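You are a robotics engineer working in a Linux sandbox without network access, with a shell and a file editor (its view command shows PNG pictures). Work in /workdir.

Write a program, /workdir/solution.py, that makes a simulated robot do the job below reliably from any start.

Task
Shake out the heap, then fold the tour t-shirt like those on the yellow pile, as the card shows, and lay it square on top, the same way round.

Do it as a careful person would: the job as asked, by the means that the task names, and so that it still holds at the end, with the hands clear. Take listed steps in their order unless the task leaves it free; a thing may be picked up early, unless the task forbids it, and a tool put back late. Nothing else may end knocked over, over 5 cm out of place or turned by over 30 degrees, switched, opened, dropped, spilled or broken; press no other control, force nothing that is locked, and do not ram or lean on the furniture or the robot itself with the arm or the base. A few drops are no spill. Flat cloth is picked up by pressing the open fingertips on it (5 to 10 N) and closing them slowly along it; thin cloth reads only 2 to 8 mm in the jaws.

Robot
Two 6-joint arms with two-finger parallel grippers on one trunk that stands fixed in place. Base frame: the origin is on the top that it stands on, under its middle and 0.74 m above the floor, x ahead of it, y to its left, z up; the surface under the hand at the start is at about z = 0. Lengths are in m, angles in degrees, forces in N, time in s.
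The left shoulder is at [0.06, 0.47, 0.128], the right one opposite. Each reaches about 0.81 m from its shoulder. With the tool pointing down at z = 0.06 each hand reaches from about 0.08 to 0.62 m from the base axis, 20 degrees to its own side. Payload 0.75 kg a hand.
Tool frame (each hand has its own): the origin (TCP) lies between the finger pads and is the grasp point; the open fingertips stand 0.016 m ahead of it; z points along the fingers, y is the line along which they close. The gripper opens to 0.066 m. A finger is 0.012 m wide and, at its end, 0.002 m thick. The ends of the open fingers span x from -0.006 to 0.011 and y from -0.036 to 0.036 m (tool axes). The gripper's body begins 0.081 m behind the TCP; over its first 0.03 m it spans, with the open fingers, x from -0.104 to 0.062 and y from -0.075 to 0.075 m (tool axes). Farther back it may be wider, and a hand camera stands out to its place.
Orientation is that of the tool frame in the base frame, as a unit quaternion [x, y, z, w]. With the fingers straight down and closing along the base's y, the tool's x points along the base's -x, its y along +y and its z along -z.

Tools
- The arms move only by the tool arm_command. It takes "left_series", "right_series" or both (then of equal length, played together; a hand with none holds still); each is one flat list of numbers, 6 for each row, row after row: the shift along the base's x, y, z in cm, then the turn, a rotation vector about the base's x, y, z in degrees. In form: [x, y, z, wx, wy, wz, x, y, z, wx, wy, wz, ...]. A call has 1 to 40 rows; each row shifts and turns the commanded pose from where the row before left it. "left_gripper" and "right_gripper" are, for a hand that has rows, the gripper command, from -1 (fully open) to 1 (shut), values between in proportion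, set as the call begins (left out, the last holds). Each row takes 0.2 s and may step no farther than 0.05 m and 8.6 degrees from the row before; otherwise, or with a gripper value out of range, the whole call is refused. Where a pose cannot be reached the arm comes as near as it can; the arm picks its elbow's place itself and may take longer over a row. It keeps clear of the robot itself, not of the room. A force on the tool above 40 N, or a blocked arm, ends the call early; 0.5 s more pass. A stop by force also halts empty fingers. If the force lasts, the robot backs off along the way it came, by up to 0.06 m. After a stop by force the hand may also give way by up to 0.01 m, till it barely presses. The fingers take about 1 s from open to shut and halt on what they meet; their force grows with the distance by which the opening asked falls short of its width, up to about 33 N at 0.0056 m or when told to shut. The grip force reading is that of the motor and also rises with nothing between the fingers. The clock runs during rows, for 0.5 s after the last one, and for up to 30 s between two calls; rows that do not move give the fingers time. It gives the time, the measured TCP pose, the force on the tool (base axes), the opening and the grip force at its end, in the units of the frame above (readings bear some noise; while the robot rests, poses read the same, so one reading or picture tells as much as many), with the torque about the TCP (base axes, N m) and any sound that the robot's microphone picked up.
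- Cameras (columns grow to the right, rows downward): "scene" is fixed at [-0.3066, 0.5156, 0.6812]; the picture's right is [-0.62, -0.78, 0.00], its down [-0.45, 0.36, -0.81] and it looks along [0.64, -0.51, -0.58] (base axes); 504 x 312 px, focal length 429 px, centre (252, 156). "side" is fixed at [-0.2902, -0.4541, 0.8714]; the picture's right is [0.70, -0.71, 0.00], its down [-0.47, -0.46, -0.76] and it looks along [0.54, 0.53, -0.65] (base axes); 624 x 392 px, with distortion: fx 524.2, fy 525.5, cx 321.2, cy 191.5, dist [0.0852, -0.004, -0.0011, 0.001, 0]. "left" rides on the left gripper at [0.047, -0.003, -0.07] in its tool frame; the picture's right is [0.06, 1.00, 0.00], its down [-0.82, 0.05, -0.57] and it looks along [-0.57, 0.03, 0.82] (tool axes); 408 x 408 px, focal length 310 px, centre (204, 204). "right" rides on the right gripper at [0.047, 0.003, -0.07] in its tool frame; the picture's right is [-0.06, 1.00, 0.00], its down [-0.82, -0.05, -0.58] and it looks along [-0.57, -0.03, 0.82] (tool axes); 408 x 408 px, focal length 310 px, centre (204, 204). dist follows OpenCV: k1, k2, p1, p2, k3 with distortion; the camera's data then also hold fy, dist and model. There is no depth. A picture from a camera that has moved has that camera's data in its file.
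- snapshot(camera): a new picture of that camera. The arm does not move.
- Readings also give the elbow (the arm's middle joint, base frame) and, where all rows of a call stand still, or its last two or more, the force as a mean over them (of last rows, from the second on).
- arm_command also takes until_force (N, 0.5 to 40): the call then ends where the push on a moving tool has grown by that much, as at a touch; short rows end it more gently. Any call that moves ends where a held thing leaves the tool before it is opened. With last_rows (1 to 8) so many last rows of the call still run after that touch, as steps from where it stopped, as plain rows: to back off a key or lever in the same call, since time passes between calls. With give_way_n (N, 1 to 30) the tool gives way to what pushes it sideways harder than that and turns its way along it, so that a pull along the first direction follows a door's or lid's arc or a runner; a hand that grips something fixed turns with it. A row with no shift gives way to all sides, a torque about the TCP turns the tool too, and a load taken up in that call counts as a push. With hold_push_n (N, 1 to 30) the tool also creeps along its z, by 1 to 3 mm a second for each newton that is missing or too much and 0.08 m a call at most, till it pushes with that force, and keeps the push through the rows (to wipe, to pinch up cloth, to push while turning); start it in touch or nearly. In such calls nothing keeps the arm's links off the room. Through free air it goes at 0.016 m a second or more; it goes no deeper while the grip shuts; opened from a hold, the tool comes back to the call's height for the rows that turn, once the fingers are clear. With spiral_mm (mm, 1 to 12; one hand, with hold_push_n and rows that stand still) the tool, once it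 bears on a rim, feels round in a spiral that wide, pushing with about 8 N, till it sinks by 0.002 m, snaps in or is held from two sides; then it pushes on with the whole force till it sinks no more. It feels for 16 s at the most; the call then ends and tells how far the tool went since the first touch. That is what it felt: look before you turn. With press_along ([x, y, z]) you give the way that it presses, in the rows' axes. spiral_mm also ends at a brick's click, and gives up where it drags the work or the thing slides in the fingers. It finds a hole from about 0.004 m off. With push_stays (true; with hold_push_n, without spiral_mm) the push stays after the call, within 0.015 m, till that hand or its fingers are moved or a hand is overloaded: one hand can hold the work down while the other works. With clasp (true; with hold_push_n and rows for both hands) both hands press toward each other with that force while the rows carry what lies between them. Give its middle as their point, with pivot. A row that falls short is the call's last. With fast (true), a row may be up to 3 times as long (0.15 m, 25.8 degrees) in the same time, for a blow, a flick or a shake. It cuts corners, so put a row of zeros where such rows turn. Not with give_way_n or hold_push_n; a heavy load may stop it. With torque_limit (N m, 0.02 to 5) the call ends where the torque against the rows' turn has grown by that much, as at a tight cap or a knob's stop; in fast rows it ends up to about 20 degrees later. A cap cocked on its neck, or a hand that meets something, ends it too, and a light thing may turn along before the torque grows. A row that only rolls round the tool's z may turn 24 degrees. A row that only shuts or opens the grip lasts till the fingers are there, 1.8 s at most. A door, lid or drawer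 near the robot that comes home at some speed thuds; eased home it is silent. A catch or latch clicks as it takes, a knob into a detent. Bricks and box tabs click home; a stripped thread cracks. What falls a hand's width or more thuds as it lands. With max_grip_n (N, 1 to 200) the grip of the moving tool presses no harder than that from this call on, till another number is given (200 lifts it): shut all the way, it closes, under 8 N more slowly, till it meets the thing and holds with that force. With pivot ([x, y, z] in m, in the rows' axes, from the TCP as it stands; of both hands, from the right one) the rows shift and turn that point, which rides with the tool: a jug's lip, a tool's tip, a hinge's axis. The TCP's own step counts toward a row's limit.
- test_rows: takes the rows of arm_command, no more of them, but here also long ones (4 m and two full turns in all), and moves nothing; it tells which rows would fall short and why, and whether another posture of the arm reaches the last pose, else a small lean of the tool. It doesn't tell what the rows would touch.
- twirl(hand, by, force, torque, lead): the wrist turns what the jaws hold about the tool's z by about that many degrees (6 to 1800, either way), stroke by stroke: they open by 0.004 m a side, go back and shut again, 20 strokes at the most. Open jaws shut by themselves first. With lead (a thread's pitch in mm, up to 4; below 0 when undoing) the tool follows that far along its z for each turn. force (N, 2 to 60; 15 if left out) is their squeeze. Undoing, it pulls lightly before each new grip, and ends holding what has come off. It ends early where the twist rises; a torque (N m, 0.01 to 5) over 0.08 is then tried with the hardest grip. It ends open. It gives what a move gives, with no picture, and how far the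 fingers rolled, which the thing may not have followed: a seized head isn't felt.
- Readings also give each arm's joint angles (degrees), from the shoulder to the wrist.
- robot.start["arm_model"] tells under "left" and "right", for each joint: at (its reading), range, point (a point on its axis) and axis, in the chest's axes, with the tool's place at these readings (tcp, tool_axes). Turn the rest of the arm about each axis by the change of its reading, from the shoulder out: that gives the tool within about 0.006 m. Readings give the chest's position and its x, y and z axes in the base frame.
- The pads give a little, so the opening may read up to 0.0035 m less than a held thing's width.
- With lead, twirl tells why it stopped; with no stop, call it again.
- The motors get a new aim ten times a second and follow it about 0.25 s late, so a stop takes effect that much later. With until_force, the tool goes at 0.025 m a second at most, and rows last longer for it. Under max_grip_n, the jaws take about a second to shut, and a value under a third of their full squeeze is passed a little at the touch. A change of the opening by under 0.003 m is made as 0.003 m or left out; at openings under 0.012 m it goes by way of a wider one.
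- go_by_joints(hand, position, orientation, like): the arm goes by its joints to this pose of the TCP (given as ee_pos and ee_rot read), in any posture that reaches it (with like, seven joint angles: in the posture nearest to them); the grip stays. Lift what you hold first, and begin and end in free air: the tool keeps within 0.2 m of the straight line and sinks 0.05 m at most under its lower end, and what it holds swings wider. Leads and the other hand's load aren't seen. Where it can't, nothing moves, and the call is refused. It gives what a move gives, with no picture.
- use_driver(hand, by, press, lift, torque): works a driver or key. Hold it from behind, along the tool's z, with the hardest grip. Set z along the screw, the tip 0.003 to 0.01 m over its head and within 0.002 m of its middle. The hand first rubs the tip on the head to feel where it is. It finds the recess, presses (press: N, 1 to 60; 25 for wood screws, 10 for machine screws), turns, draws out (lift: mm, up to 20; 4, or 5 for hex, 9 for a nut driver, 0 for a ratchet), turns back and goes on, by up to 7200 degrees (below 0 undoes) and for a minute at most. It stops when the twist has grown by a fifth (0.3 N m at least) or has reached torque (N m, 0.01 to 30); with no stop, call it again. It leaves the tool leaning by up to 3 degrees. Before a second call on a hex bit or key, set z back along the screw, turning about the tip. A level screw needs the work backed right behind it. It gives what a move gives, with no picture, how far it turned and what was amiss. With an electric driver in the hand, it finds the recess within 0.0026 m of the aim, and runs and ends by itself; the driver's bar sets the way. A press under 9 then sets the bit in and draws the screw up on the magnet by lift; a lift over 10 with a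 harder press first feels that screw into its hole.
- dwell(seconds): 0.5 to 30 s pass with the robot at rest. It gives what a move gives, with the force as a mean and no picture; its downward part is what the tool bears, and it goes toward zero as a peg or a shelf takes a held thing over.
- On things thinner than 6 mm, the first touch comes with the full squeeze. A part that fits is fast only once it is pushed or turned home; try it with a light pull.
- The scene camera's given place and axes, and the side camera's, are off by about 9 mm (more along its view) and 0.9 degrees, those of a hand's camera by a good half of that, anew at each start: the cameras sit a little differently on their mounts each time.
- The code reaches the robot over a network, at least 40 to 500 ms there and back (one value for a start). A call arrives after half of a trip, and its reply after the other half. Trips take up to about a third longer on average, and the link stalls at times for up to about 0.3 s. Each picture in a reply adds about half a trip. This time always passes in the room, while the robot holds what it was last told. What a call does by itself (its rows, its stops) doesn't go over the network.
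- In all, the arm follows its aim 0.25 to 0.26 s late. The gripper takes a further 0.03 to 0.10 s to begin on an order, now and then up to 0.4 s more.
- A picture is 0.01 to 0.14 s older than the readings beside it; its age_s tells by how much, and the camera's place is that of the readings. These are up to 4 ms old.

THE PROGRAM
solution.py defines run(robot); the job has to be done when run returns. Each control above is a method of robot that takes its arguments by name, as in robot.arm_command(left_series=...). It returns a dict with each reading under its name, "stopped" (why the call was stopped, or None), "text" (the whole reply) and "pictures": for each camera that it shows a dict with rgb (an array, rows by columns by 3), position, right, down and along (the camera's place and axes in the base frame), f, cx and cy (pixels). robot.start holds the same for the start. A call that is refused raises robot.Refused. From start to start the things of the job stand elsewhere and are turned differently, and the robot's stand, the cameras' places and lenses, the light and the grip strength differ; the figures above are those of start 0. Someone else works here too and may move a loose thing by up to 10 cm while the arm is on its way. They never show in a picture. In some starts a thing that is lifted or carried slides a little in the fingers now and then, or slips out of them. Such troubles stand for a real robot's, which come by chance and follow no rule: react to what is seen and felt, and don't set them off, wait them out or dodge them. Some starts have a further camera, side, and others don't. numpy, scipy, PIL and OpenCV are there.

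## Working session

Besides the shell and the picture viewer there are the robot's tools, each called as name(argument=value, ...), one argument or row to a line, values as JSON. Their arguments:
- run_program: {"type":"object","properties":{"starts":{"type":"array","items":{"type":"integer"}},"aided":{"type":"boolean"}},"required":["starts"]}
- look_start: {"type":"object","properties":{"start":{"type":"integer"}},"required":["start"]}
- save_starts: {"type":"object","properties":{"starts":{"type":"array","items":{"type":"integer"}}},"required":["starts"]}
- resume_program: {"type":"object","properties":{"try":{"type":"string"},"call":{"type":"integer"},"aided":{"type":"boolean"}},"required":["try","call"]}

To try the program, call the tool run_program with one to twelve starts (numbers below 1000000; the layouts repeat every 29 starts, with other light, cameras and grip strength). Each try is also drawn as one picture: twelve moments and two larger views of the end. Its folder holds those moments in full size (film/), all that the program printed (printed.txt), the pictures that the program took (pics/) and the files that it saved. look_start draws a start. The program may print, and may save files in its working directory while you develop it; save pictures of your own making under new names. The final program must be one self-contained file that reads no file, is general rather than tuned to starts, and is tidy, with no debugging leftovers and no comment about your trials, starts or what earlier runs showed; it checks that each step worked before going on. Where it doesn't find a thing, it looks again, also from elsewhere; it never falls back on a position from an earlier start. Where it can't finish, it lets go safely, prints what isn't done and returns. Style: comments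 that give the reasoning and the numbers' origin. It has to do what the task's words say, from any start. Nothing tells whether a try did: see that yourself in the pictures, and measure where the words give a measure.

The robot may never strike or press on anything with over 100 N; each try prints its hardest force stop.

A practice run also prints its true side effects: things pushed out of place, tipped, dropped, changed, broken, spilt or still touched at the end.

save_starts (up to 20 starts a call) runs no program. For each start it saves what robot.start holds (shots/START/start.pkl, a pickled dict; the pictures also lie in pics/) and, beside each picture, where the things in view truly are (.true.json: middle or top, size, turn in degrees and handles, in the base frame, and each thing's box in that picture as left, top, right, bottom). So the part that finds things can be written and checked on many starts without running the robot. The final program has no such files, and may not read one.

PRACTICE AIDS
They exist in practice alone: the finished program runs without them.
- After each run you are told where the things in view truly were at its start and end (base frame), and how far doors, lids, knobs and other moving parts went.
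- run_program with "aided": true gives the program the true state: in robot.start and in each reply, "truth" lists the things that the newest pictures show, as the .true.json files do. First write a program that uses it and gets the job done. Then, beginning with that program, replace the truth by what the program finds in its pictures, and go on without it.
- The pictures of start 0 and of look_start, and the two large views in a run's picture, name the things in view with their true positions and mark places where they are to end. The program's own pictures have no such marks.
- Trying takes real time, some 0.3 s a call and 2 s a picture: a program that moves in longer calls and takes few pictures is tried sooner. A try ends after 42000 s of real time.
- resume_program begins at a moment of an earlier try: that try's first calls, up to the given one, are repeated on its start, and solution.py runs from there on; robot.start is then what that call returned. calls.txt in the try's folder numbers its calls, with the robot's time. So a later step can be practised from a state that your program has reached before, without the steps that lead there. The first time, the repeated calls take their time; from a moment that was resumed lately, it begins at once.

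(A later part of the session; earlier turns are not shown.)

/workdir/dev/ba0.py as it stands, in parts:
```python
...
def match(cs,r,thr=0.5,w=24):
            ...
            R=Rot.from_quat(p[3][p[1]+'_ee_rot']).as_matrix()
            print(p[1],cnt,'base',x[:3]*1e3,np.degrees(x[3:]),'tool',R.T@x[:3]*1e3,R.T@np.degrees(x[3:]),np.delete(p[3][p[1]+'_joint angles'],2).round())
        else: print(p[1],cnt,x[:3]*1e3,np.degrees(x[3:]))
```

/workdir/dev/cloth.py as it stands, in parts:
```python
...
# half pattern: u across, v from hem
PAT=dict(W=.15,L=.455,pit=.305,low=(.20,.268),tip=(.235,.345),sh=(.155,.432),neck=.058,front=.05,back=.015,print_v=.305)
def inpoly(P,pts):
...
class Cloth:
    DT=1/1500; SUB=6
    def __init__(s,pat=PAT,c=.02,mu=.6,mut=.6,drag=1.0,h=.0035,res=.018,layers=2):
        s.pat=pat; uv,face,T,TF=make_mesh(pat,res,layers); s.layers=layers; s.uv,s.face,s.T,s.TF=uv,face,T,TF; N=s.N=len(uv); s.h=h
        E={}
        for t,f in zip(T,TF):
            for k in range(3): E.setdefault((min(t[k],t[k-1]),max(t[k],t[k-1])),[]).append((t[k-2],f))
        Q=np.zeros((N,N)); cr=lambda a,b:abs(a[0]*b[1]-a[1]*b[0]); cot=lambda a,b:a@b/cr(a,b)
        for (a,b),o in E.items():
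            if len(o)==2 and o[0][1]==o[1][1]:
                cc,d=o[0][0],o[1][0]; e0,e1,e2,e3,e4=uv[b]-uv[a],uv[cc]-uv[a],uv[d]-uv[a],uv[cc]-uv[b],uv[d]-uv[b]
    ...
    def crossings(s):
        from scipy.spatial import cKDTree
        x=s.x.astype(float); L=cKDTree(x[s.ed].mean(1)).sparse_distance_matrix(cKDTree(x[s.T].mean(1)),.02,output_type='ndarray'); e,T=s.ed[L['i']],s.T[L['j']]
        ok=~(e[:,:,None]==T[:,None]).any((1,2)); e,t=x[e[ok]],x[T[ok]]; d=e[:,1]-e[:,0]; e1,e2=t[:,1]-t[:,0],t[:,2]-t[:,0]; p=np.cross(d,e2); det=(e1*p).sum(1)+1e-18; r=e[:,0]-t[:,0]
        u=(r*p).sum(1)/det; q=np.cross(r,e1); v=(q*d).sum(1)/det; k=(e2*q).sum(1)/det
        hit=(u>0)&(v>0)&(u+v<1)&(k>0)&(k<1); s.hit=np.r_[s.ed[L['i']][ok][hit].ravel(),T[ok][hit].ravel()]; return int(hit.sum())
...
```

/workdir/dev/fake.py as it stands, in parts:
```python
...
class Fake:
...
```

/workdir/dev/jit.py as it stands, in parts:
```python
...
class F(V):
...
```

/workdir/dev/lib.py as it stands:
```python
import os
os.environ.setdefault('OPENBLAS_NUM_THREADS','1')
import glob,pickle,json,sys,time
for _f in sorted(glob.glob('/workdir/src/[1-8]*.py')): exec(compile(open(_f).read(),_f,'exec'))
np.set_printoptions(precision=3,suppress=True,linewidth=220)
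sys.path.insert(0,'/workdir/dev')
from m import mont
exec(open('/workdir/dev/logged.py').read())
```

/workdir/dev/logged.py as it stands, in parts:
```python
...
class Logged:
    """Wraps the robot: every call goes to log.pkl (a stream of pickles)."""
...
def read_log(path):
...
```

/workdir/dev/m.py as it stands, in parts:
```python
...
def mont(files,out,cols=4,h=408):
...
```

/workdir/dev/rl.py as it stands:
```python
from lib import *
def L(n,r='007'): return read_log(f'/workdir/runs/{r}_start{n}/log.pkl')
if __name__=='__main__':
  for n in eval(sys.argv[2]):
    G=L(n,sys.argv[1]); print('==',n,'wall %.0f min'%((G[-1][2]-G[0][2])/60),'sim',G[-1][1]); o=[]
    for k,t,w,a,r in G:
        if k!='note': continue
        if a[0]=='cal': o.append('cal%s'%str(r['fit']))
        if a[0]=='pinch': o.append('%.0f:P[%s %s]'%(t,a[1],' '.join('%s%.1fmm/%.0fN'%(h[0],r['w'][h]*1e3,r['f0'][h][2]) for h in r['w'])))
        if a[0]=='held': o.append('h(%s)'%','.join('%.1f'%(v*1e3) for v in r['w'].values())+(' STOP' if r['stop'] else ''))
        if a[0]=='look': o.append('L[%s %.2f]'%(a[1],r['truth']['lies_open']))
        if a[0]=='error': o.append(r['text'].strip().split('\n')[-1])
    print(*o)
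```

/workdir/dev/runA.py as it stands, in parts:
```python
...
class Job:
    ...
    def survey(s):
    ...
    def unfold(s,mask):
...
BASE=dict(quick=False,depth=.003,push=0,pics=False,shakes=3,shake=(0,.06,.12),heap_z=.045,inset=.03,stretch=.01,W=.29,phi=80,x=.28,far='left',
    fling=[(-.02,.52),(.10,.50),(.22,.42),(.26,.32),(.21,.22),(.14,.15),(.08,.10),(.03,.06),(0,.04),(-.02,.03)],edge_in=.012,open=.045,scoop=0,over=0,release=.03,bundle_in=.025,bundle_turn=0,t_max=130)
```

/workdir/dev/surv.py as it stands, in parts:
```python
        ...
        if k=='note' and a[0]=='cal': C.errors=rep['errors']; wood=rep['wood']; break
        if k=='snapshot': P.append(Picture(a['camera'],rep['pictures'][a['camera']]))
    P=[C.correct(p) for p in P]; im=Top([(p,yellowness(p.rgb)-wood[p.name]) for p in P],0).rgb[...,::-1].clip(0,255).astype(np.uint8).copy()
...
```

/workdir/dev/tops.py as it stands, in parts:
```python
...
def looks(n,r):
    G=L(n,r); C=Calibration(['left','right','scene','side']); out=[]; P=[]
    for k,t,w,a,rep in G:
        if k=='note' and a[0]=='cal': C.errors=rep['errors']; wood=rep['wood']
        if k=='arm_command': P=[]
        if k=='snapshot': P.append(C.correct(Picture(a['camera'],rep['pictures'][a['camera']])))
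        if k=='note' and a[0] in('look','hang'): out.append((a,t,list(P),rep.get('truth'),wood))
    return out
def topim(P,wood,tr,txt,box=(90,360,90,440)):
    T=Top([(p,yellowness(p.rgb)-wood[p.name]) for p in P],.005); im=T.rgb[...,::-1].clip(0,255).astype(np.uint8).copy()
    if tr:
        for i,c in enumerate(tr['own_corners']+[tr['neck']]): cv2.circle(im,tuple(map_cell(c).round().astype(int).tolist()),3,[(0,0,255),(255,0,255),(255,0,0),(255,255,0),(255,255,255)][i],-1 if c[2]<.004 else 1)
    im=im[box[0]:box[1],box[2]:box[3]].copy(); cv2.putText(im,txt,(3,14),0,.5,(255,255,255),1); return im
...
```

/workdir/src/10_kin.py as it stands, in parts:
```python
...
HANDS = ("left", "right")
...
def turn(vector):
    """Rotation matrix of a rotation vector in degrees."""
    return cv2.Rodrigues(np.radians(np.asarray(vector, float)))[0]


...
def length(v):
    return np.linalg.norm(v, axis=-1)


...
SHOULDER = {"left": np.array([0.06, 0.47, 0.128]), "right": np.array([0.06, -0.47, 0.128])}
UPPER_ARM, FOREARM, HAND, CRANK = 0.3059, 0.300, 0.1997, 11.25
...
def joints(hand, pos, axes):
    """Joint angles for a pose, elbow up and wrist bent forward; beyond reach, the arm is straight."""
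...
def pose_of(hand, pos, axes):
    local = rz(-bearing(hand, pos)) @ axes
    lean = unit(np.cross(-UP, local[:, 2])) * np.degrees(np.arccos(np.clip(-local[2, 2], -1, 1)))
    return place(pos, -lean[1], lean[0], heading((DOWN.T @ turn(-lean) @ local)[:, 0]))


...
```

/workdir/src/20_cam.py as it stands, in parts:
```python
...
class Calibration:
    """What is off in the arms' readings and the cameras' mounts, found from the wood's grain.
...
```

View /workdir/view/a.jpg

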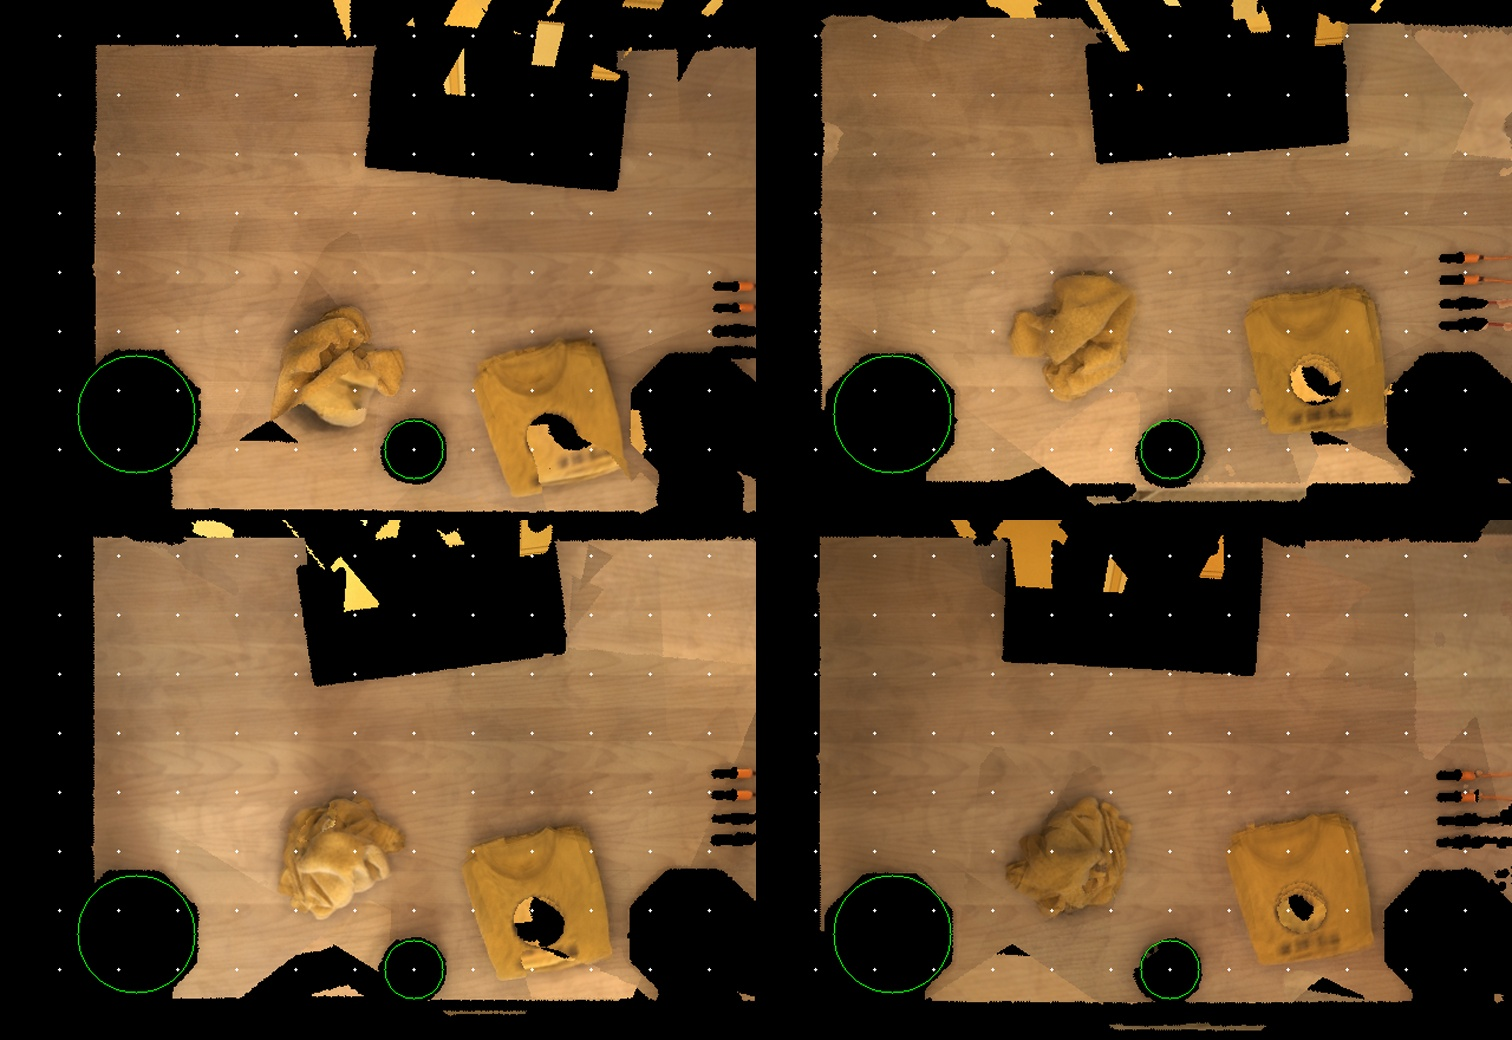

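```bash
cd /workdir/dev; cat > pick.py <<'E'
from rl import *
ims=[]
for n,cam,t0,*crop in eval(sys.argv[2]):
    G=[e for e in L(n,sys.argv[1]) if e[0]=='snapshot' and e[3]['camera']==cam]; e=min(G,key=lambda e:abs(e[1]-t0)); im=e[4]['pictures'][cam]['rgb'][...,::-1].copy()
    if crop: x,y,s=crop; im=im[y:y+s,x:x+s].copy()
    im=cv2.resize(im,None,fx=500/len(im),fy=500/len(im),interpolation=cv2.INTER_CUBIC); cv2.putText(im,'%d %s %.0f'%(n,cam,e[1]),(3,16),0,.6,(255,255,255),1); ims.append(im)
mont(ims,'/workdir/view/a.jpg',4,500)
E
python3 pick.py 007 "[(0,'left',33),(0,'left',31,90,150,220),(21,'right',50,60,100,300),(21,'left',35,60,60,300),(28,'left',33),(28,'right',49),(11,'left',38),(11,'right',53),(6,'left',95,100,0,260),(8,'left',33,90,150,220),(4,'left',46,90,150,220),(1,'left',38,90,150,220)]"
```

```text
(no output)
```

View /workdir/view/a.jpg

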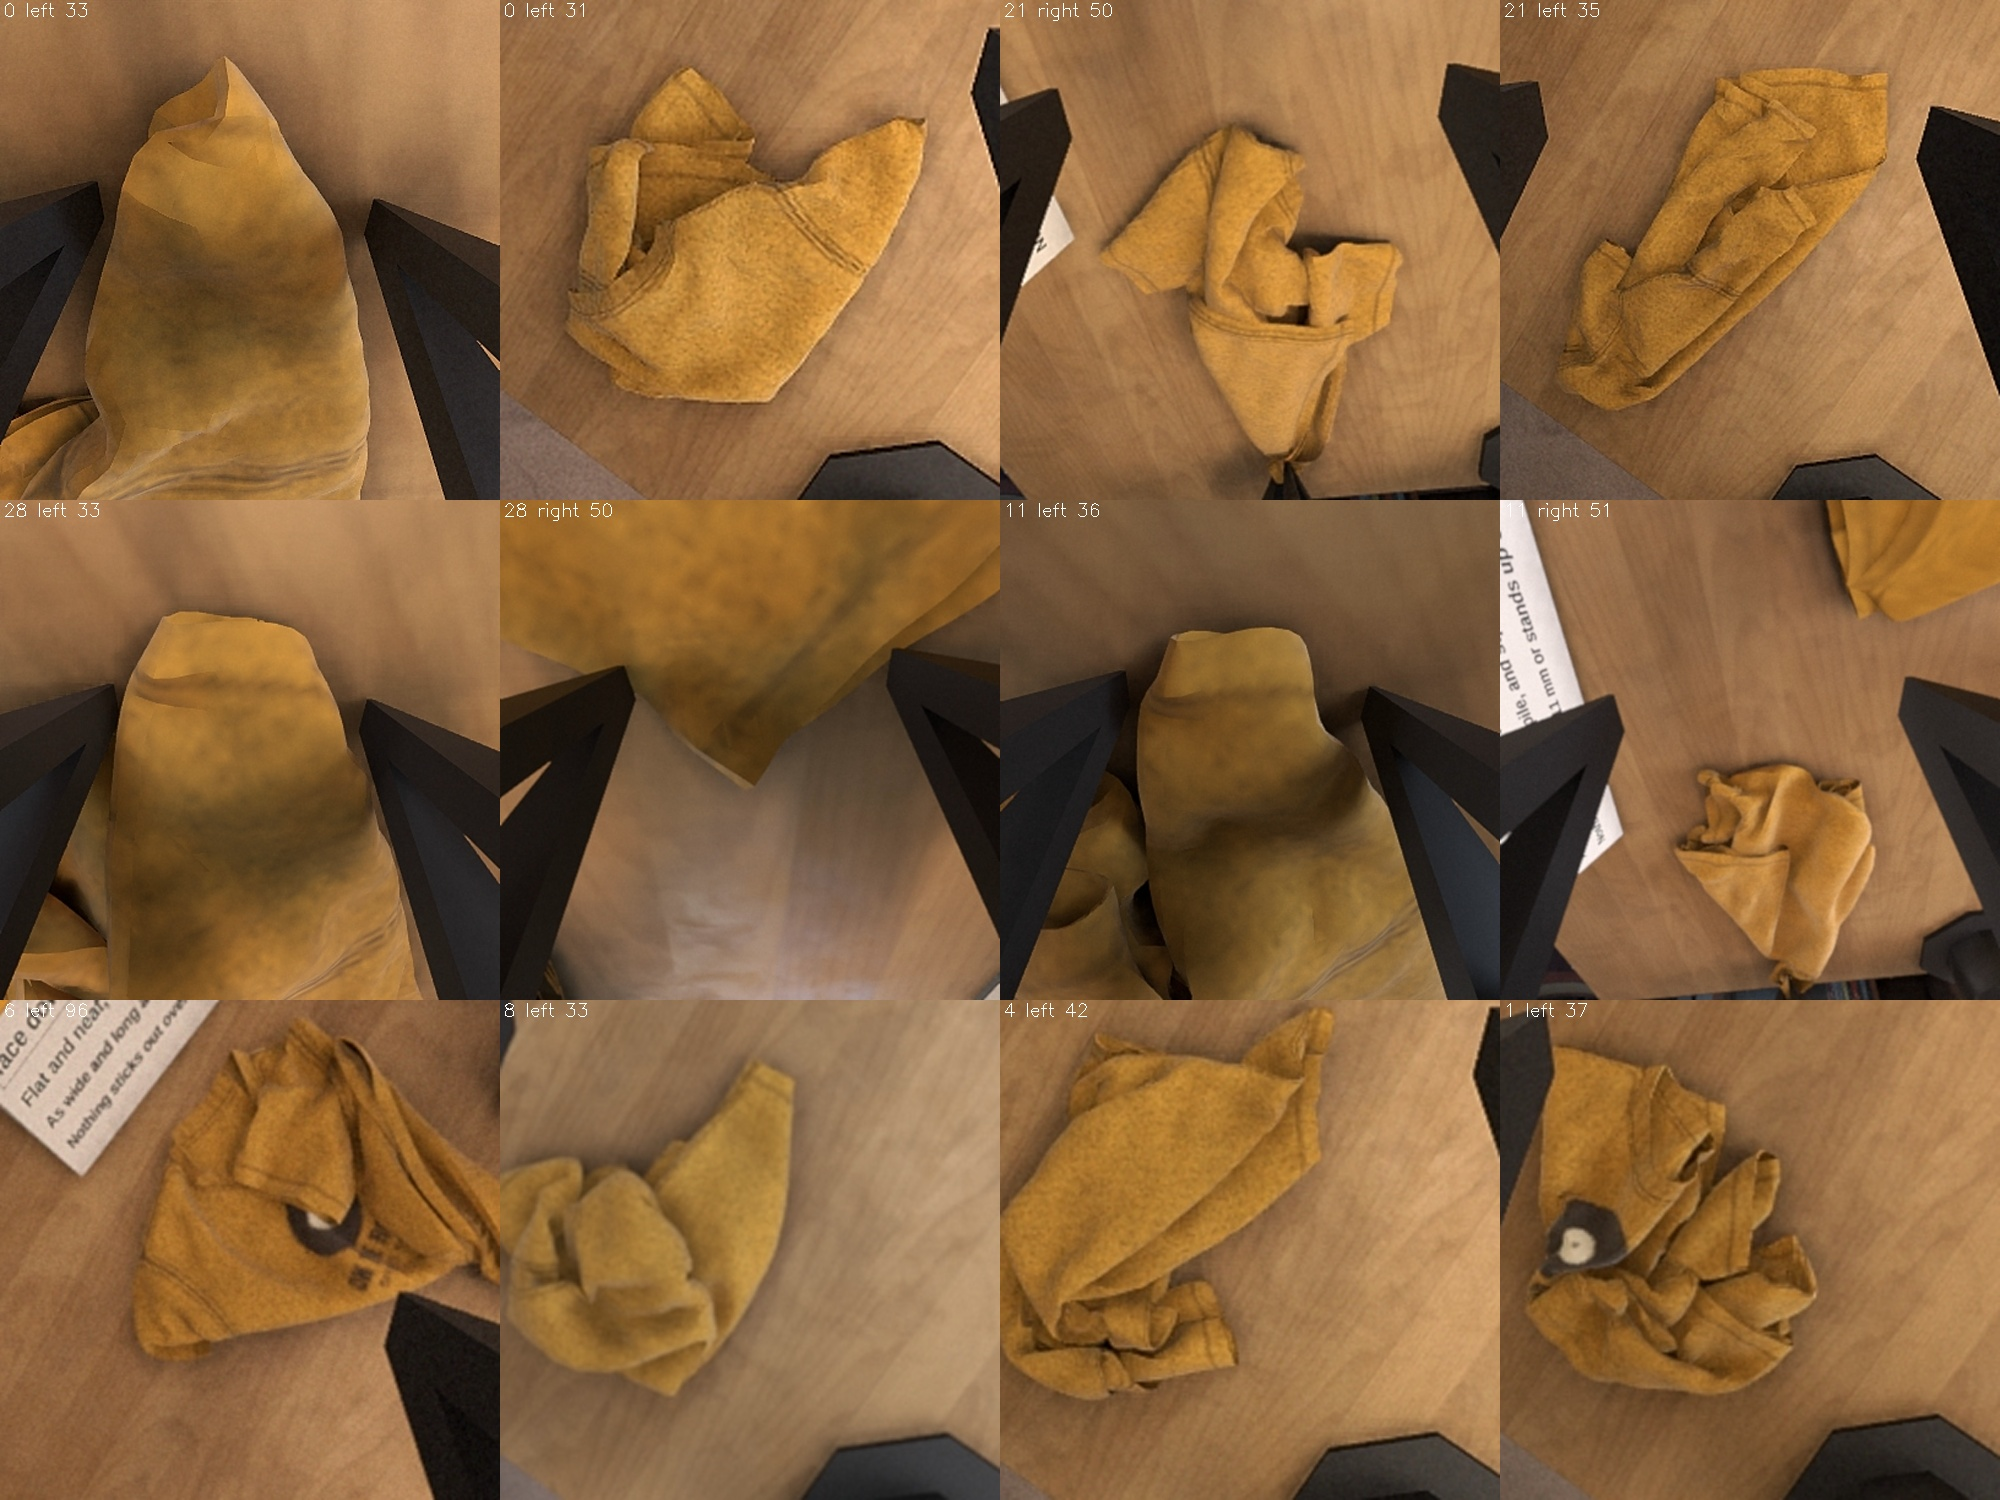

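```bash
cd /workdir/dev
python3 - <<'E'
s=open('cloth.py').read()
s=s.replace("PAT=dict(W=.15,L=.455,pit=.305,low=(.20,.268),tip=(.235,.345),sh=(.155,.432),neck=.058,front=.05,back=.015,print_v=.305)","PAT=dict(W=.168,L=.472,pit=.285,low=(.218,.272),tip=(.271,.365),sh=(.165,.437),neck=.063,front=.05,back=.015,print_v=.318)")
s=s.replace("c=.02,mu=.6,mut=.6,drag=1.0,h=.0035,res=.018,layers=2","c=.018,mu=.35,mut=.5,drag=1.5,h=.003,res=.015,layers=1")
open('cloth.py','w').write(s)
s=open('rl.py').read()
s=s.replace("def L(n,r='007'): return read_log(f'/workdir/runs/{r}_start{n}/log.pkl')","def L(n,r='007'): return read_log(f'/workdir/runs/{r}_start{n}/log.pkl' if r[0]=='0' else f'/tmp/{r}{n}.pkl')")
open('rl.py','w').write(s)
E
cat > cmp.py <<'E'
from fake import *
import traceback,multiprocessing as mp
from tops import looks,topim
exec(open('/workdir/dev/runA.py').read())
Calibration.fit=lambda s,P:(0,0)
def one(a):
    i,(n,kw)=a; t0=time.time(); F=Fake(n,**kw); R=Logged(F,'/tmp/log%d.pkl'%i); J=Job(R,{**BASE,'heap_z':.05})
    try: J.unfold(J.survey())
    except Exception: print(traceback.format_exc()[-300:])
    print(n,kw,F.c.N,F.c.crossings(),*F.grabs,'%.0f/%.0f'%(time.time()-t0,F.t),flush=True)
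    r=[topim(P,w,tr,'%d %s %.2f'%(i,a[1],tr['lies_open'])) for a,t,P,tr,w in looks(i,'log') if a[0]=='look']; return (r+[r[0]*0]*3)[:3]
with mp.Pool(2,maxtasksperchild=1) as p: out=p.map(one,list(enumerate(eval(sys.argv[1]))),1)
mont([i for o in out for i in o],'/workdir/view/a.jpg',6,270)
E
python3 cmp.py "[(n,dict(c=c,mu=mu)) for c,mu in((.012,.3),(.018,.3),(.025,.3),(.018,.1),(.018,.6)) for n in(0,4)]"
```

```text
0 {'c': 0.012, 'mu': 0.3} 948 0 L(13,14) L(-21,36) R(15,4) 18/54
4 {'c': 0.012, 'mu': 0.3} 948 1 L(11,40)(9,4)(-3,13) L(-21,37) R(11,2) 20/55
0 {'c': 0.018, 'mu': 0.3} 948 0 L(9,19) L(-23,35) R(14,1) 18/54
4 {'c': 0.018, 'mu': 0.3} 948 3 L(2,11)(22,33) L(-23,35) R(14,2) 18/55
0 {'c': 0.025, 'mu': 0.3} 948 4 L(15,6)(-9,35)(13,37)(8,41) L(-15,3) R(22,38)(24,32) 18/81
4 {'c': 0.025, 'mu': 0.3} 948 0 L(8,7) L(-23,35) R(14,2) 16/68
0 {'c': 0.018, 'mu': 0.1} 948 0 L(9,27) L(-15,4)(-24,37) R(24,35) 18/54
4 {'c': 0.018, 'mu': 0.1} 948 2 L(10,32) L(-14,2) R(23,38)(24,32)(3,45) 19/67
4 {'c': 0.018, 'mu': 0.6} 948 0 L(20,30) L(-23,35) R(13,0) 17/54
0 {'c': 0.018, 'mu': 0.6} 948 0 L(3,27) L(-13,1) R(23,37)(15,39) 20/55
```

View /workdir/view/a.jpg

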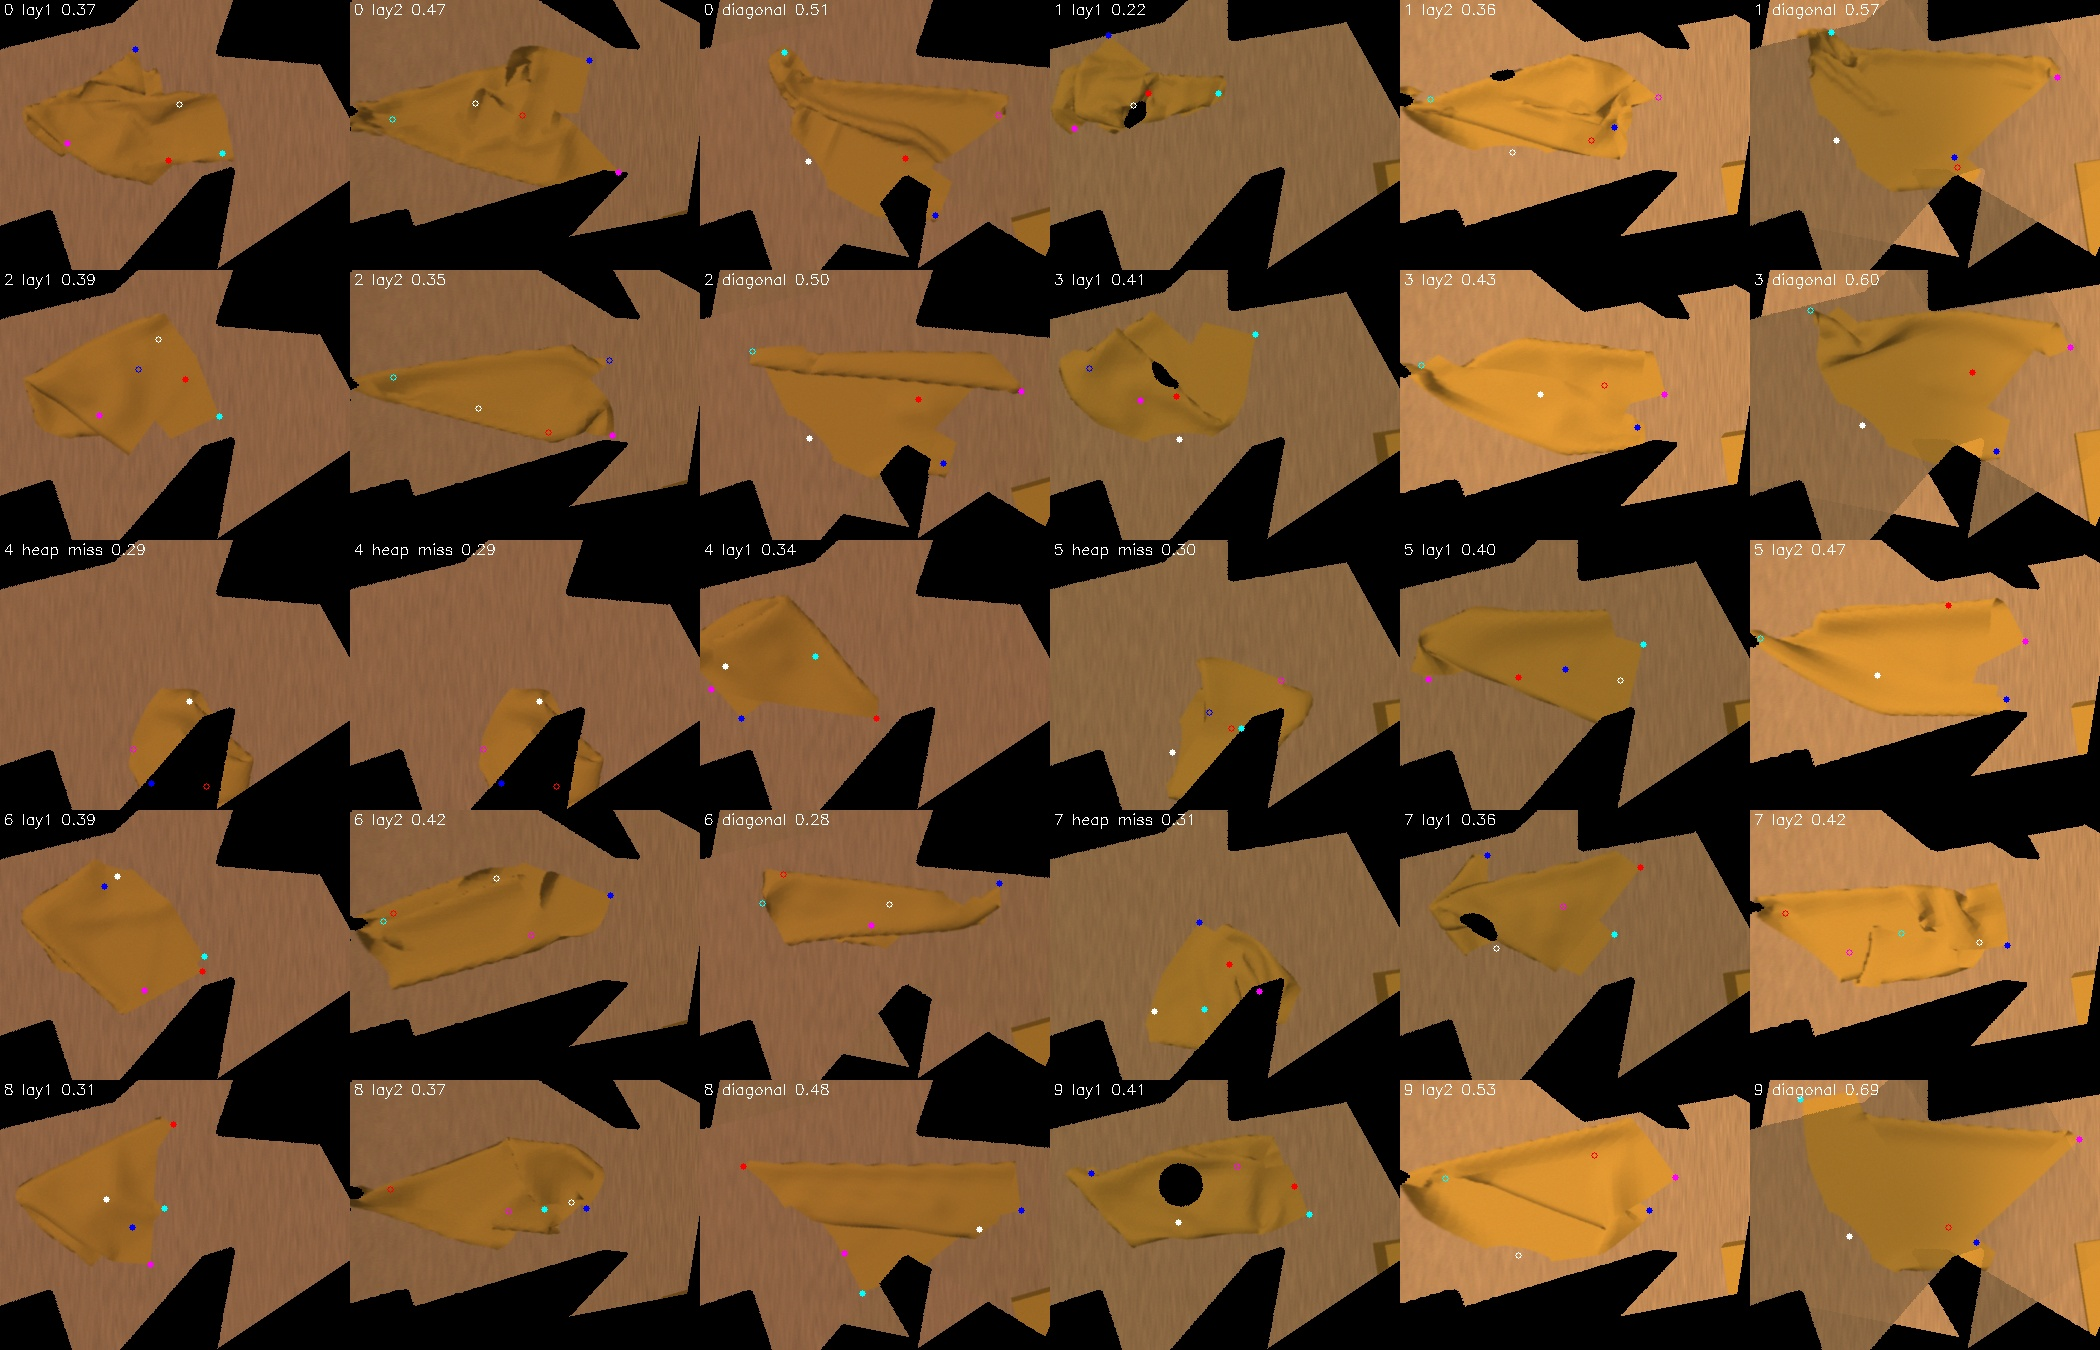

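```bash
cd /workdir/dev; sed -i 's/c=.018,mu=.35,mut=.5/c=.016,mu=.5,mut=.5/' cloth.py; cat > st.py <<'E'
from rl import *
import re
seen={}
for n in eval(sys.argv[2]):
    for k,t,w,a,r in L(n,sys.argv[1]):
        if k=='arm_command':
            x=[l for l in r['text'].split('\n') if not re.match(r'(left|right)_[a-z_ ]+:|time_s|chest',l) and l.strip()]
            if r['stopped'] or x: print(n,t,r['stopped'],' '.join(x)[:330], *[(r[h+'_ee_pos'],r[h+'_force']) for h in HANDS if r['stopped']])
E
python3 st.py 007 "[3,5,21,0,28,8,4,6]" | cut -c1-520 | head -50
```

```text
3 1.1 None left joints allow a turn about the tool's z of: [170.0, -170.0] right joints allow a turn about the tool's z of: [170.0, -170.0]
3 3.0 None left joints allow a turn about the tool's z of: [170.0, -170.0] right joints allow a turn about the tool's z of: [170.0, -170.0]
3 5.2 None left joints allow a turn about the tool's z of: [250.0, -90.0] right joints allow a turn about the tool's z of: [90.0, -250.0]
3 8.3 None left joints allow a turn about the tool's z of: [340.0, -10.0] right joints allow a turn about the tool's z of: [10.0, -340.0]
3 10.3 None left joints allow a turn about the tool's z of: [340.0, -10.0] right joints allow a turn about the tool's z of: [10.0, -330.0]
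3 12.2 None left joints allow a turn about the tool's z of: [340.0, -10.0] right joints allow a turn about the tool's z of: [10.0, -340.0]
3 19.6 None left joints allow a turn about the tool's z of: [150.0, -200.0]
3 22.3 None left joints allow a turn about the tool's z of: [150.0, -200.0]
3 29.6 None left joints allow a turn about the tool's z of: [170.0, -170.0] right joints allow a turn about the tool's z of: [80.0, -260.0]
3 33.4 None left joints allow a turn about the tool's z of: [170.0, -170.0]
3 37.5 None left joints allow a turn about the tool's z of: [340.0, 0.0]
3 41.4 None left joints allow a turn about the tool's z of: [150.0, -200.0]
3 44.1 None left joints allow a turn about the tool's z of: [150.0, -200.0]
3 46.3 None left joints allow a turn about the tool's z of: [150.0, -190.0]
3 54.7 None left joints allow a turn about the tool's z of: [170.0, -170.0]
3 58.4 None left joints allow a turn about the tool's z of: [170.0, -170.0]
3 62.7 None left joints allow a turn about the tool's z of: [340.0, 0.0] right joints allow a turn about the tool's z of: [10.0, -340.0]
3 66.7 None left joints allow a turn about the tool's z of: [160.0, -190.0]
3 69.5 None left joints allow a turn about the tool's z of: [160.0, -190.0]
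3 71.9 None left joints allow a turn about the tool's z of: [160.0, -190.0] right joints allow a turn about the tool's z of: [80.0, -260.0]
3 82.0 None left joints allow a turn about the tool's z of: [170.0, -170.0]
3 85.8 None left joints allow a turn about the tool's z of: [170.0, -170.0]
3 90.2 None left joints allow a turn about the tool's z of: [340.0, 0.0] right joints allow a turn about the tool's z of: [10.0, -340.0]
3 93.6 None left joints allow a turn about the tool's z of: [230.0, -110.0] right joints allow a turn about the tool's z of: [70.0, -110.0]
3 96.5 None left joints allow a turn about the tool's z of: [230.0, -110.0] right joints allow a turn about the tool's z of: [70.0, -110.0]
3 98.2 None left joints allow a turn about the tool's z of: [230.0, -110.0] right joints allow a turn about the tool's z of: [70.0, -110.0]
3 104.2 None right hand out of reach, approached as far as the arm can: row 25 (row 25: the arm is stretched; short by 0.035 m and 10.0 degrees) left joints allow a turn about the tool's z of: [220.0, -120.0] right joints allow a turn about the tool's z of: [60.0, -280.0]
3 109.9 None left joints allow a turn about the tool's z of: [230.0, -30.0] right joints allow a turn about the tool's z of: [150.0, -200.0]
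3 112.8 stopped in row 8 (right hand): the force on the tool passed its limit at 40 N (the readings are from after the stop); the commanded pose is now the measured one left joints allow a turn about the tool's z of: [320.0, -20.0] right joints allow a turn about the tool's z of: [130.0, -210.0] stops so far: 1, the hardest at 40 N stopped in row 8 (right hand): the force on the tool passed its limit at 40 N (the readings are from after the stop); the commanded pose is now the measured one ([0.1573, 0.0375, 0.166],
5 1.1 None left joints allow a turn about the tool's z of: [170.0, -170.0] right joints allow a turn about the tool's z of: [170.0, -170.0]
5 3.0 None left joints allow a turn about the tool's z of: [170.0, -170.0] right joints allow a turn about the tool's z of: [170.0, -170.0]
5 5.2 None left joints allow a turn about the tool's z of: [250.0, -90.0] right joints allow a turn about the tool's z of: [90.0, -250.0]
5 8.5 None left joints allow a turn about the tool's z of: [340.0, -10.0] right joints allow a turn about the tool's z of: [10.0, -340.0]
5 10.5 None left joints allow a turn about the tool's z of: [340.0, -10.0] right joints allow a turn about the tool's z of: [10.0, -340.0]
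5 12.5 None left joints allow a turn about the tool's z of: [340.0, -10.0] right joints allow a turn about the tool's z of: [10.0, -340.0]
5 19.9 None left joints allow a turn about the tool's z of: [150.0, -190.0]
5 22.6 None left joints allow a turn about the tool's z of: [150.0, -190.0]
5 26.4 None left joints allow a turn about the tool's z of: [170.0, -170.0] right joints allow a turn about the tool's z of: [80.0, -260.0]
5 30.2 None left joints allow a turn about the tool's z of: [170.0, -170.0]
5 34.3 None left joints allow a turn about the tool's z of: [340.0, 0.0]
5 37.9 None left joints allow a turn about the tool's z of: [190.0, -150.0]
5 40.6 None left joints allow a turn about the tool's z of: [190.0, -150.0]
5 42.2 None left joints allow a turn about the tool's z of: [190.0, -150.0]
5 46.8 None left joints allow a turn about the tool's z of: [190.0, -150.0]
5 50.6 None left joints allow a turn about the tool's z of: [190.0, -150.0]
5 55.5 None left joints allow a turn about the tool's z of: [340.0, 0.0] right joints allow a turn about the tool's z of: [10.0, -340.0]
5 59.1 None left joints allow a turn about the tool's z of: [220.0, -130.0] right joints allow a turn about the tool's z of: [90.0, -260.0]
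5 65.3 None left joints allow a turn about the tool's z of: [220.0, -130.0] right joints allow a turn about the tool's z of: [90.0, -260.0]
5 67.0 None left joints allow a turn about the tool's z of: [220.0, -130.0] right joints allow a turn about the tool's z of: [90.0, -260.0]
5 71.4 None left joints allow a turn about the tool's z of: [250.0, -90.0] right joints allow a turn about the tool's z of: [110.0, -230.0]Traceback (most recent call last):
  File "/workdir/dev/st.py", line 8, in <module>
    if r['stopped'] or x: print(n,t,r['stopped'],' '.join(x)[:330], *[(r[h+'_ee_pos'],r[h+'_force']) for h in HANDS if r['stopped']])
                          ~~~~~^^^^^^^^^^^^^^^^^^^^^^^^^^^^^^^^^^^^^^^^^^^^^^^^^^^^^^^^^^^^^^^^^^^^^^^^^^^^^^^^^^^^^^^^^^^^^^^^^^^^^^
BrokenPipeError: [Errno 32] Broken pipe
```

```bash
cd /workdir/dev; cat > st.py <<'E'
from rl import *
import re
for n in eval(sys.argv[2]):
    t0=0
    for k,t,w,a,r in L(n,sys.argv[1]):
        if k=='arm_command':
            x=[l for l in r['text'].split('\n') if not re.match(r'(left|right)_[a-z_ ]+:|time_s|chest|.*joints allow|stops so far',l) and l.strip()]
            if r['stopped'] or x: print(n,t,' '.join(x)[:260], *[(r[h+'_ee_pos'],r[h+'_force']) for h in HANDS if r['stopped']])
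E
python3 st.py 007 "[3,5,21,0,28,8,4,6,11,1,2,18]" | cut -c1-420 | head -40
cat > dur.py <<'E'
from rl import *
t0=0;o=[]
for k,t,w,a,r in L(int(sys.argv[2]),sys.argv[1]):
    if k=='arm_command':
        n=len(a.get('left_series') or a['right_series'])//6; o.append('%.1f:%d%s%s+%.1f'%(t,n,'f'*('fast' in a),'g'*any('gripper' in x for x in a),t-t0-.2*n)); t0=t
    elif k=='snapshot': o.append('s')
print(*o)
E
python3 dur.py 007 0; python3 dur.py 007 4
```

```text
3 104.2 right hand out of reach, approached as far as the arm can: row 25 (row 25: the arm is stretched; short by 0.035 m and 10.0 degrees)
3 112.8 stopped in row 8 (right hand): the force on the tool passed its limit at 40 N (the readings are from after the stop); the commanded pose is now the measured one ([0.1573, 0.0375, 0.166], [-2.0, 5.1, -2.0]) ([0.3734, -0.0373, 0.0873], [-0.7, -0.8, -0.2])
5 80.9 right hand out of reach, approached as far as the arm can: row 1 (row 1: the arm can't take that pose from this posture; short by 0.0 m and 3.0 degrees)
21 45.0 left hand out of reach, approached as far as the arm can: row 11 (row 11: the arm is stretched; short by 0.038 m and 4.0 degrees)
21 73.6 stopped in row 10 (left hand): the force on the tool passed its limit at 40 N (the readings are from after the stop); the commanded pose is now the measured one ([0.461, 0.356, 0.0206], [0.4, 1.0, 3.4]) ([0.2831, -0.0552, 0.4567], [0.3, 0.4, 0.5])
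28 101.7 stopped in row 5 (right hand): the held thing left the tool; the commanded pose is now the measured one ([0.3093, 0.1929, 0.3548], [-1.7, 3.1, -3.1]) ([0.2971, -0.0484, 0.3527], [3.8, 6.1, 4.7])
2 62.5 left hand out of reach, approached as far as the arm can: row 9 (row 9: the arm is stretched; short by 0.005 m and 1.0 degrees)
2 81.5 left hand out of reach, approached as far as the arm can: row 9 (row 9: the arm is stretched; short by 0.005 m and 1.0 degrees)
1.0:2f+0.6 s s 2.5:3f+0.9 s s 4.1:4f+0.8 s s 6.8:9f+0.9 s s 8.3:3f+0.9 s s 9.7:3f+0.8 s s s s 16.1:13fg+3.8 s 19.2:3g+2.5 s 23.1:16f+0.7 s s 26.4:12f+0.9 30.6:14fg+1.4 s 33.0:8fg+0.8 s 36.3:3g+2.7 s 37.4:2+0.7 41.1:15f+0.7 s s 45.4:17f+0.9 s 48.7:13fg+0.7 s 51.5:3g+2.2 s 52.4:1f+0.7 57.8:22f+1.0 61.0:9fg+1.4 s s 63.7:9fg+0.9 s s 66.7:3g+2.4 s s 67.9:2+0.8 72.9:22f+0.6 s s 78.5:22f+1.2 83.4:15fg+1.9 s s 86.2:9fg+1.0 s s 92.4:3g+5.6 s s 93.7:2+0.9 98.7:22f+0.6 s s 104.7:24f+1.2 109.1:9fg+2.6 s s
1.2:2f+0.8 s s 4.5:3f+2.7 s s 7.5:4f+2.2 s s 11.8:9f+2.5 s s 14.6:3f+2.2 s s 17.4:3f+2.2 s s s s 26.1:14fg+5.9 28.9:3g+2.2 s 33.2:13f+1.7 s s 37.8:12f+2.2 42.5:14fg+1.9 s 45.8:8fg+1.7 52.1:3g+5.7 s 54.1:2+1.6 57.7:13f+1.0 s s 63.3:17f+2.2 s 66.8:9fg+1.7 69.9:3g+2.5 s 72.0:1f+1.9 78.4:20f+2.4 82.7:11fg+2.1 s s 86.9:9fg+2.4 89.4:3g+1.9 s 92.4:7f+1.6 97.1:13f+2.1 s s 101.9:12f+2.4 105.8:10fg+1.9 s s 110.5:12fg+2.3 116.9:3g+5.8 s s 119.5:2+2.2 124.2:17f+1.3 s s 131.8:24f+2.8 137.0:17fg+1.8 s s
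```

```bash
cd /workdir/dev; cat > /tmp/q.py <<'E'
from rl import *
for n,T in((3,112.8),(21,73.6),(21,45.0),(3,104.2)):
    G=[e for e in L(n) if e[0]=='arm_command']; i=[e[1] for e in G].index(T); a=G[i][3]; p=G[i-1][4]
    print(n,T,{k:v for k,v in a.items() if 'series' not in k})
    for h in HANDS:
        if h+'_series' not in a: continue
        pos=np.array(p[h+'_ee_pos']); R=Rotation.from_quat(p[h+'_ee_rot']).as_matrix(); o=[]
        for r in np.reshape(a[h+'_series'],(-1,6)):
            pos=pos+r[:3]/100; R=turn(r[3:])@R; o.append(np.r_[pose_of(h,pos,R)*[1e3,1e3,1e3,1,1,1],joints(h,pos,R),length(pos-R[:,2]*HAND-SHOULDER[h])*1e3].round().astype(int))
        print(h,p[h+'_joint angles'],G[i][4][h+'_joint angles']); print(np.array(o)[:12] if n==21 or T>110 else np.array(o)[-6:])
E
PYTHONPATH=. python3 /tmp/q.py
```

```text
Traceback (most recent call last):
  File "/tmp/q.py", line 1, in <module>
    from rl import *
  File "/workdir/dev/rl.py", line 1, in <module>
    from lib import *
  File "/workdir/dev/lib.py", line 4, in <module>
    for _f in sorted(glob.glob('/workdir/src/[1-8]*.py')): exec(compile(open(_f).read(),_f,'exec'))
                                                           ~~~~^^^^^^^^^^^^^^^^^^^^^^^^^^^^^^^^^^^^
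  File "/workdir/src/10_kin.py", line 1, in <module>
    import cv2
ModuleNotFoundError: No module named 'cv2'
```

```bash
cd /workdir/dev; cp /tmp/q.py q.py; python3 q.py
```

```text
3 112.8 {'fast': True, 'left_gripper': -1.0, 'right_gripper': -1.0}
left [79.2, 30.0, 0.0, 89.1, 10.0, 52.6, 144.7] [74.2, 12.2, 0.0, 86.6, 7.2, 74.2, 151.4]
[[ 126  -20   17    9   -7 -154  -79   30   89  -10   53 -145  471]
 [ 126  -20   17    9   -7 -154  -79   30   89  -10   53 -145  471]
 [ 126  -21   67    9   -7 -154  -79   26   85   -9   60 -147  483]
 [ 143    0  127    9   -7 -155  -77   19   84   -8   68 -149  487]
 [ 160   21  187    9   -7 -155  -74   14   80   -7   77 -151  499]
 [ 177   41  222   14   -6 -156  -72    7   84   -7   76 -152  489]
 [ 193   62  256   19   -6 -157  -69    1   85   -7   75 -153  484]
 [ 210   83  290   23   -6 -158  -66   -4   86   -7   75 -155  482]
 [ 226  104  324   28   -5 -160  -62   -8   85   -7   75 -156  484]
 [ 243  126  358   32   -5 -161  -59  -12   84   -7   76 -158  489]
 [ 259  147  393   37   -5 -162  -55  -14   81   -7   77 -159  497]
 [ 275  168  427   41   -5 -163  -51  -16   77   -7   77 -161  508]]
right [54.6, 71.5, 0.0, 1.6, -2.2, 109.4, 26.4] [54.7, 68.9, 0.0, 1.6, -2.0, 124.0, 37.4]
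[[403   0  55  -3  -2  26  55  62  21  -2 100  27 604]
 [403   0  55  -3  -2  26  55  62  21  -2 100  27 604]
 [403   0 105  -2  -2  26  55  62  11  -2 109  26 616]
 [391  -1 165  -2  -2  26  56  57  11  -2 114  26 629]
 [379  -1 225  -2  -2  26  57  51  11  -2 120  25 647]
 [366  -2 257   3  -2  44  57  48  11  -2 118  43 639]
 [354  -3 290   9  -1  61  58  44  11  -1 115  61 632]
 [341  -4 323  15   0  79  59  40  11   0 113  79 626]
 [329  -4 355  22   1  96  60  37  11   1 109  96 619]
 [316  -5 388  29   2 113  60  34  11   2 106 113 613]
 [304  -6 420  37   3 130  61  31  11   3 101 131 607]
 [292  -7 453  44   3 147  62  21  25   4  90 147 602]]
21 73.6 {'fast': True, 'left_gripper': -1.0}
left [46.4, -5.2, 0.0, 61.4, 4.2, 92.6, 163.0] [17.8, 20.8, 0.0, 103.1, -5.0, 54.5, 31.9]
[[ 336  207  373   25   -1 -145  -43   -7   74   -2   88 -144  518]
 [ 357  232  318   20    1 -126  -39   -7   84    1   83 -126  489]
 [ 379  257  262   16    3 -106  -35   -6   92    3   78 -108  463]
 [ 401  282  207   12    4  -87  -31   -2   98    5   72  -90  442]
 [ 422  307  152    9    5  -67  -27    3  102    6   66  -72  427]
 [ 443  333   96    6    6  -46  -23   10  103    7   61  -52  420]
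 [ 464  358   41    3    5  -26  -18   18  103    6   56  -32  423]
 [ 464  358   12    3    5  -26  -18   21  104    7   51  -33  416]
 [ 464  358  -17    3    5  -26  -18   25  106    7   47  -34  412]
 [ 464  359  -34    3    5  -26  -18   27  106    8   44  -34  410]
 [ 464  359  -34    3    5  -26  -18   27  106    8   44  -34  410]]
21 45.0 {'fast': True}
left [57.4, 29.2, 0.0, 80.5, 0.3, 72.4, 134.3] [62.3, 32.4, 0.0, 12.7, -0.4, 58.7, 119.7]
[[ 315   71   91   -2    0 -134  -57   27   77    0   77 -134  508]
 [ 315   70  121   -2    0 -134  -57   26   74    0   82 -134  518]
 [ 319   48  206   15    0 -132  -58   17   73    0   76 -132  521]
 [ 324   27  291   31    0 -129  -59   11   69    0   69 -129  530]
 [ 328    6  376   48    1 -126  -60    8   63    1   60 -127  544]
 [ 333  -15  461   65    1 -124  -61    9   55    2   52 -124  563]
 [ 337  -35  545   81    2 -121  -62   15   40    3   44 -122  586]
 [ 337  -96  424   65    1 -121  -64   25   39    2   51 -122  589]
 [ 337  -35  545   81    2 -121  -62   15   40    3   44 -122  586]
 [ 337  -96  424   65    1 -121  -64   25   39    2   51 -122  589]
 [ 337  -35  545   81    2 -121  -62   15   40    3   44 -122  586]
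 [ 337  -96  424   65    1 -121  -64   25   39    2   51 -122  589]]
3 104.2 {'fast': True}
left [58.7, 26.5, 0.0, 86.0, -3.9, 67.4, 62.9] [58.3, 5.8, 0.0, 28.6, -5.2, 106.0, 49.0]
[[266 156 501  39   4 -50 -60  -1  42   5 100 -50 584]
 [231 155 466  26   3 -50 -64   1  43   5 110 -50 583]
 [266 156 501  39   4 -50 -60  -1  42   5 100 -50 584]
 [302 157 537  52   4 -50 -55  -3  44   5  87 -50 582]
 [302 157 537  52   4 -50 -55  -3  44   5  87 -50 582]
 [302 157 537  52   4 -50 -55  -3  44   5  87 -50 582]]
right [57.9, 35.9, 0.0, 69.8, 0.4, 76.8, 102.7] [58.4, 18.0, 0.0, 10.2, -0.2, 99.0, 109.9]
[[259 -96 498  43   0 110  62   5  38  -1  94 110 590]
 [224 -96 463  31   0 111  66   7  37   0 105 111 591]
 [259 -96 498  43   0 110  62   5  38  -1  94 110 590]
 [294 -96 533  55   0 111  58   3  39   0  83 111 588]
 [294 -96 533  55   0 111  58   3  39   0  83 111 588]
 [294 -96 533  55   0 111  58   3  39   0  83 111 588]]
```

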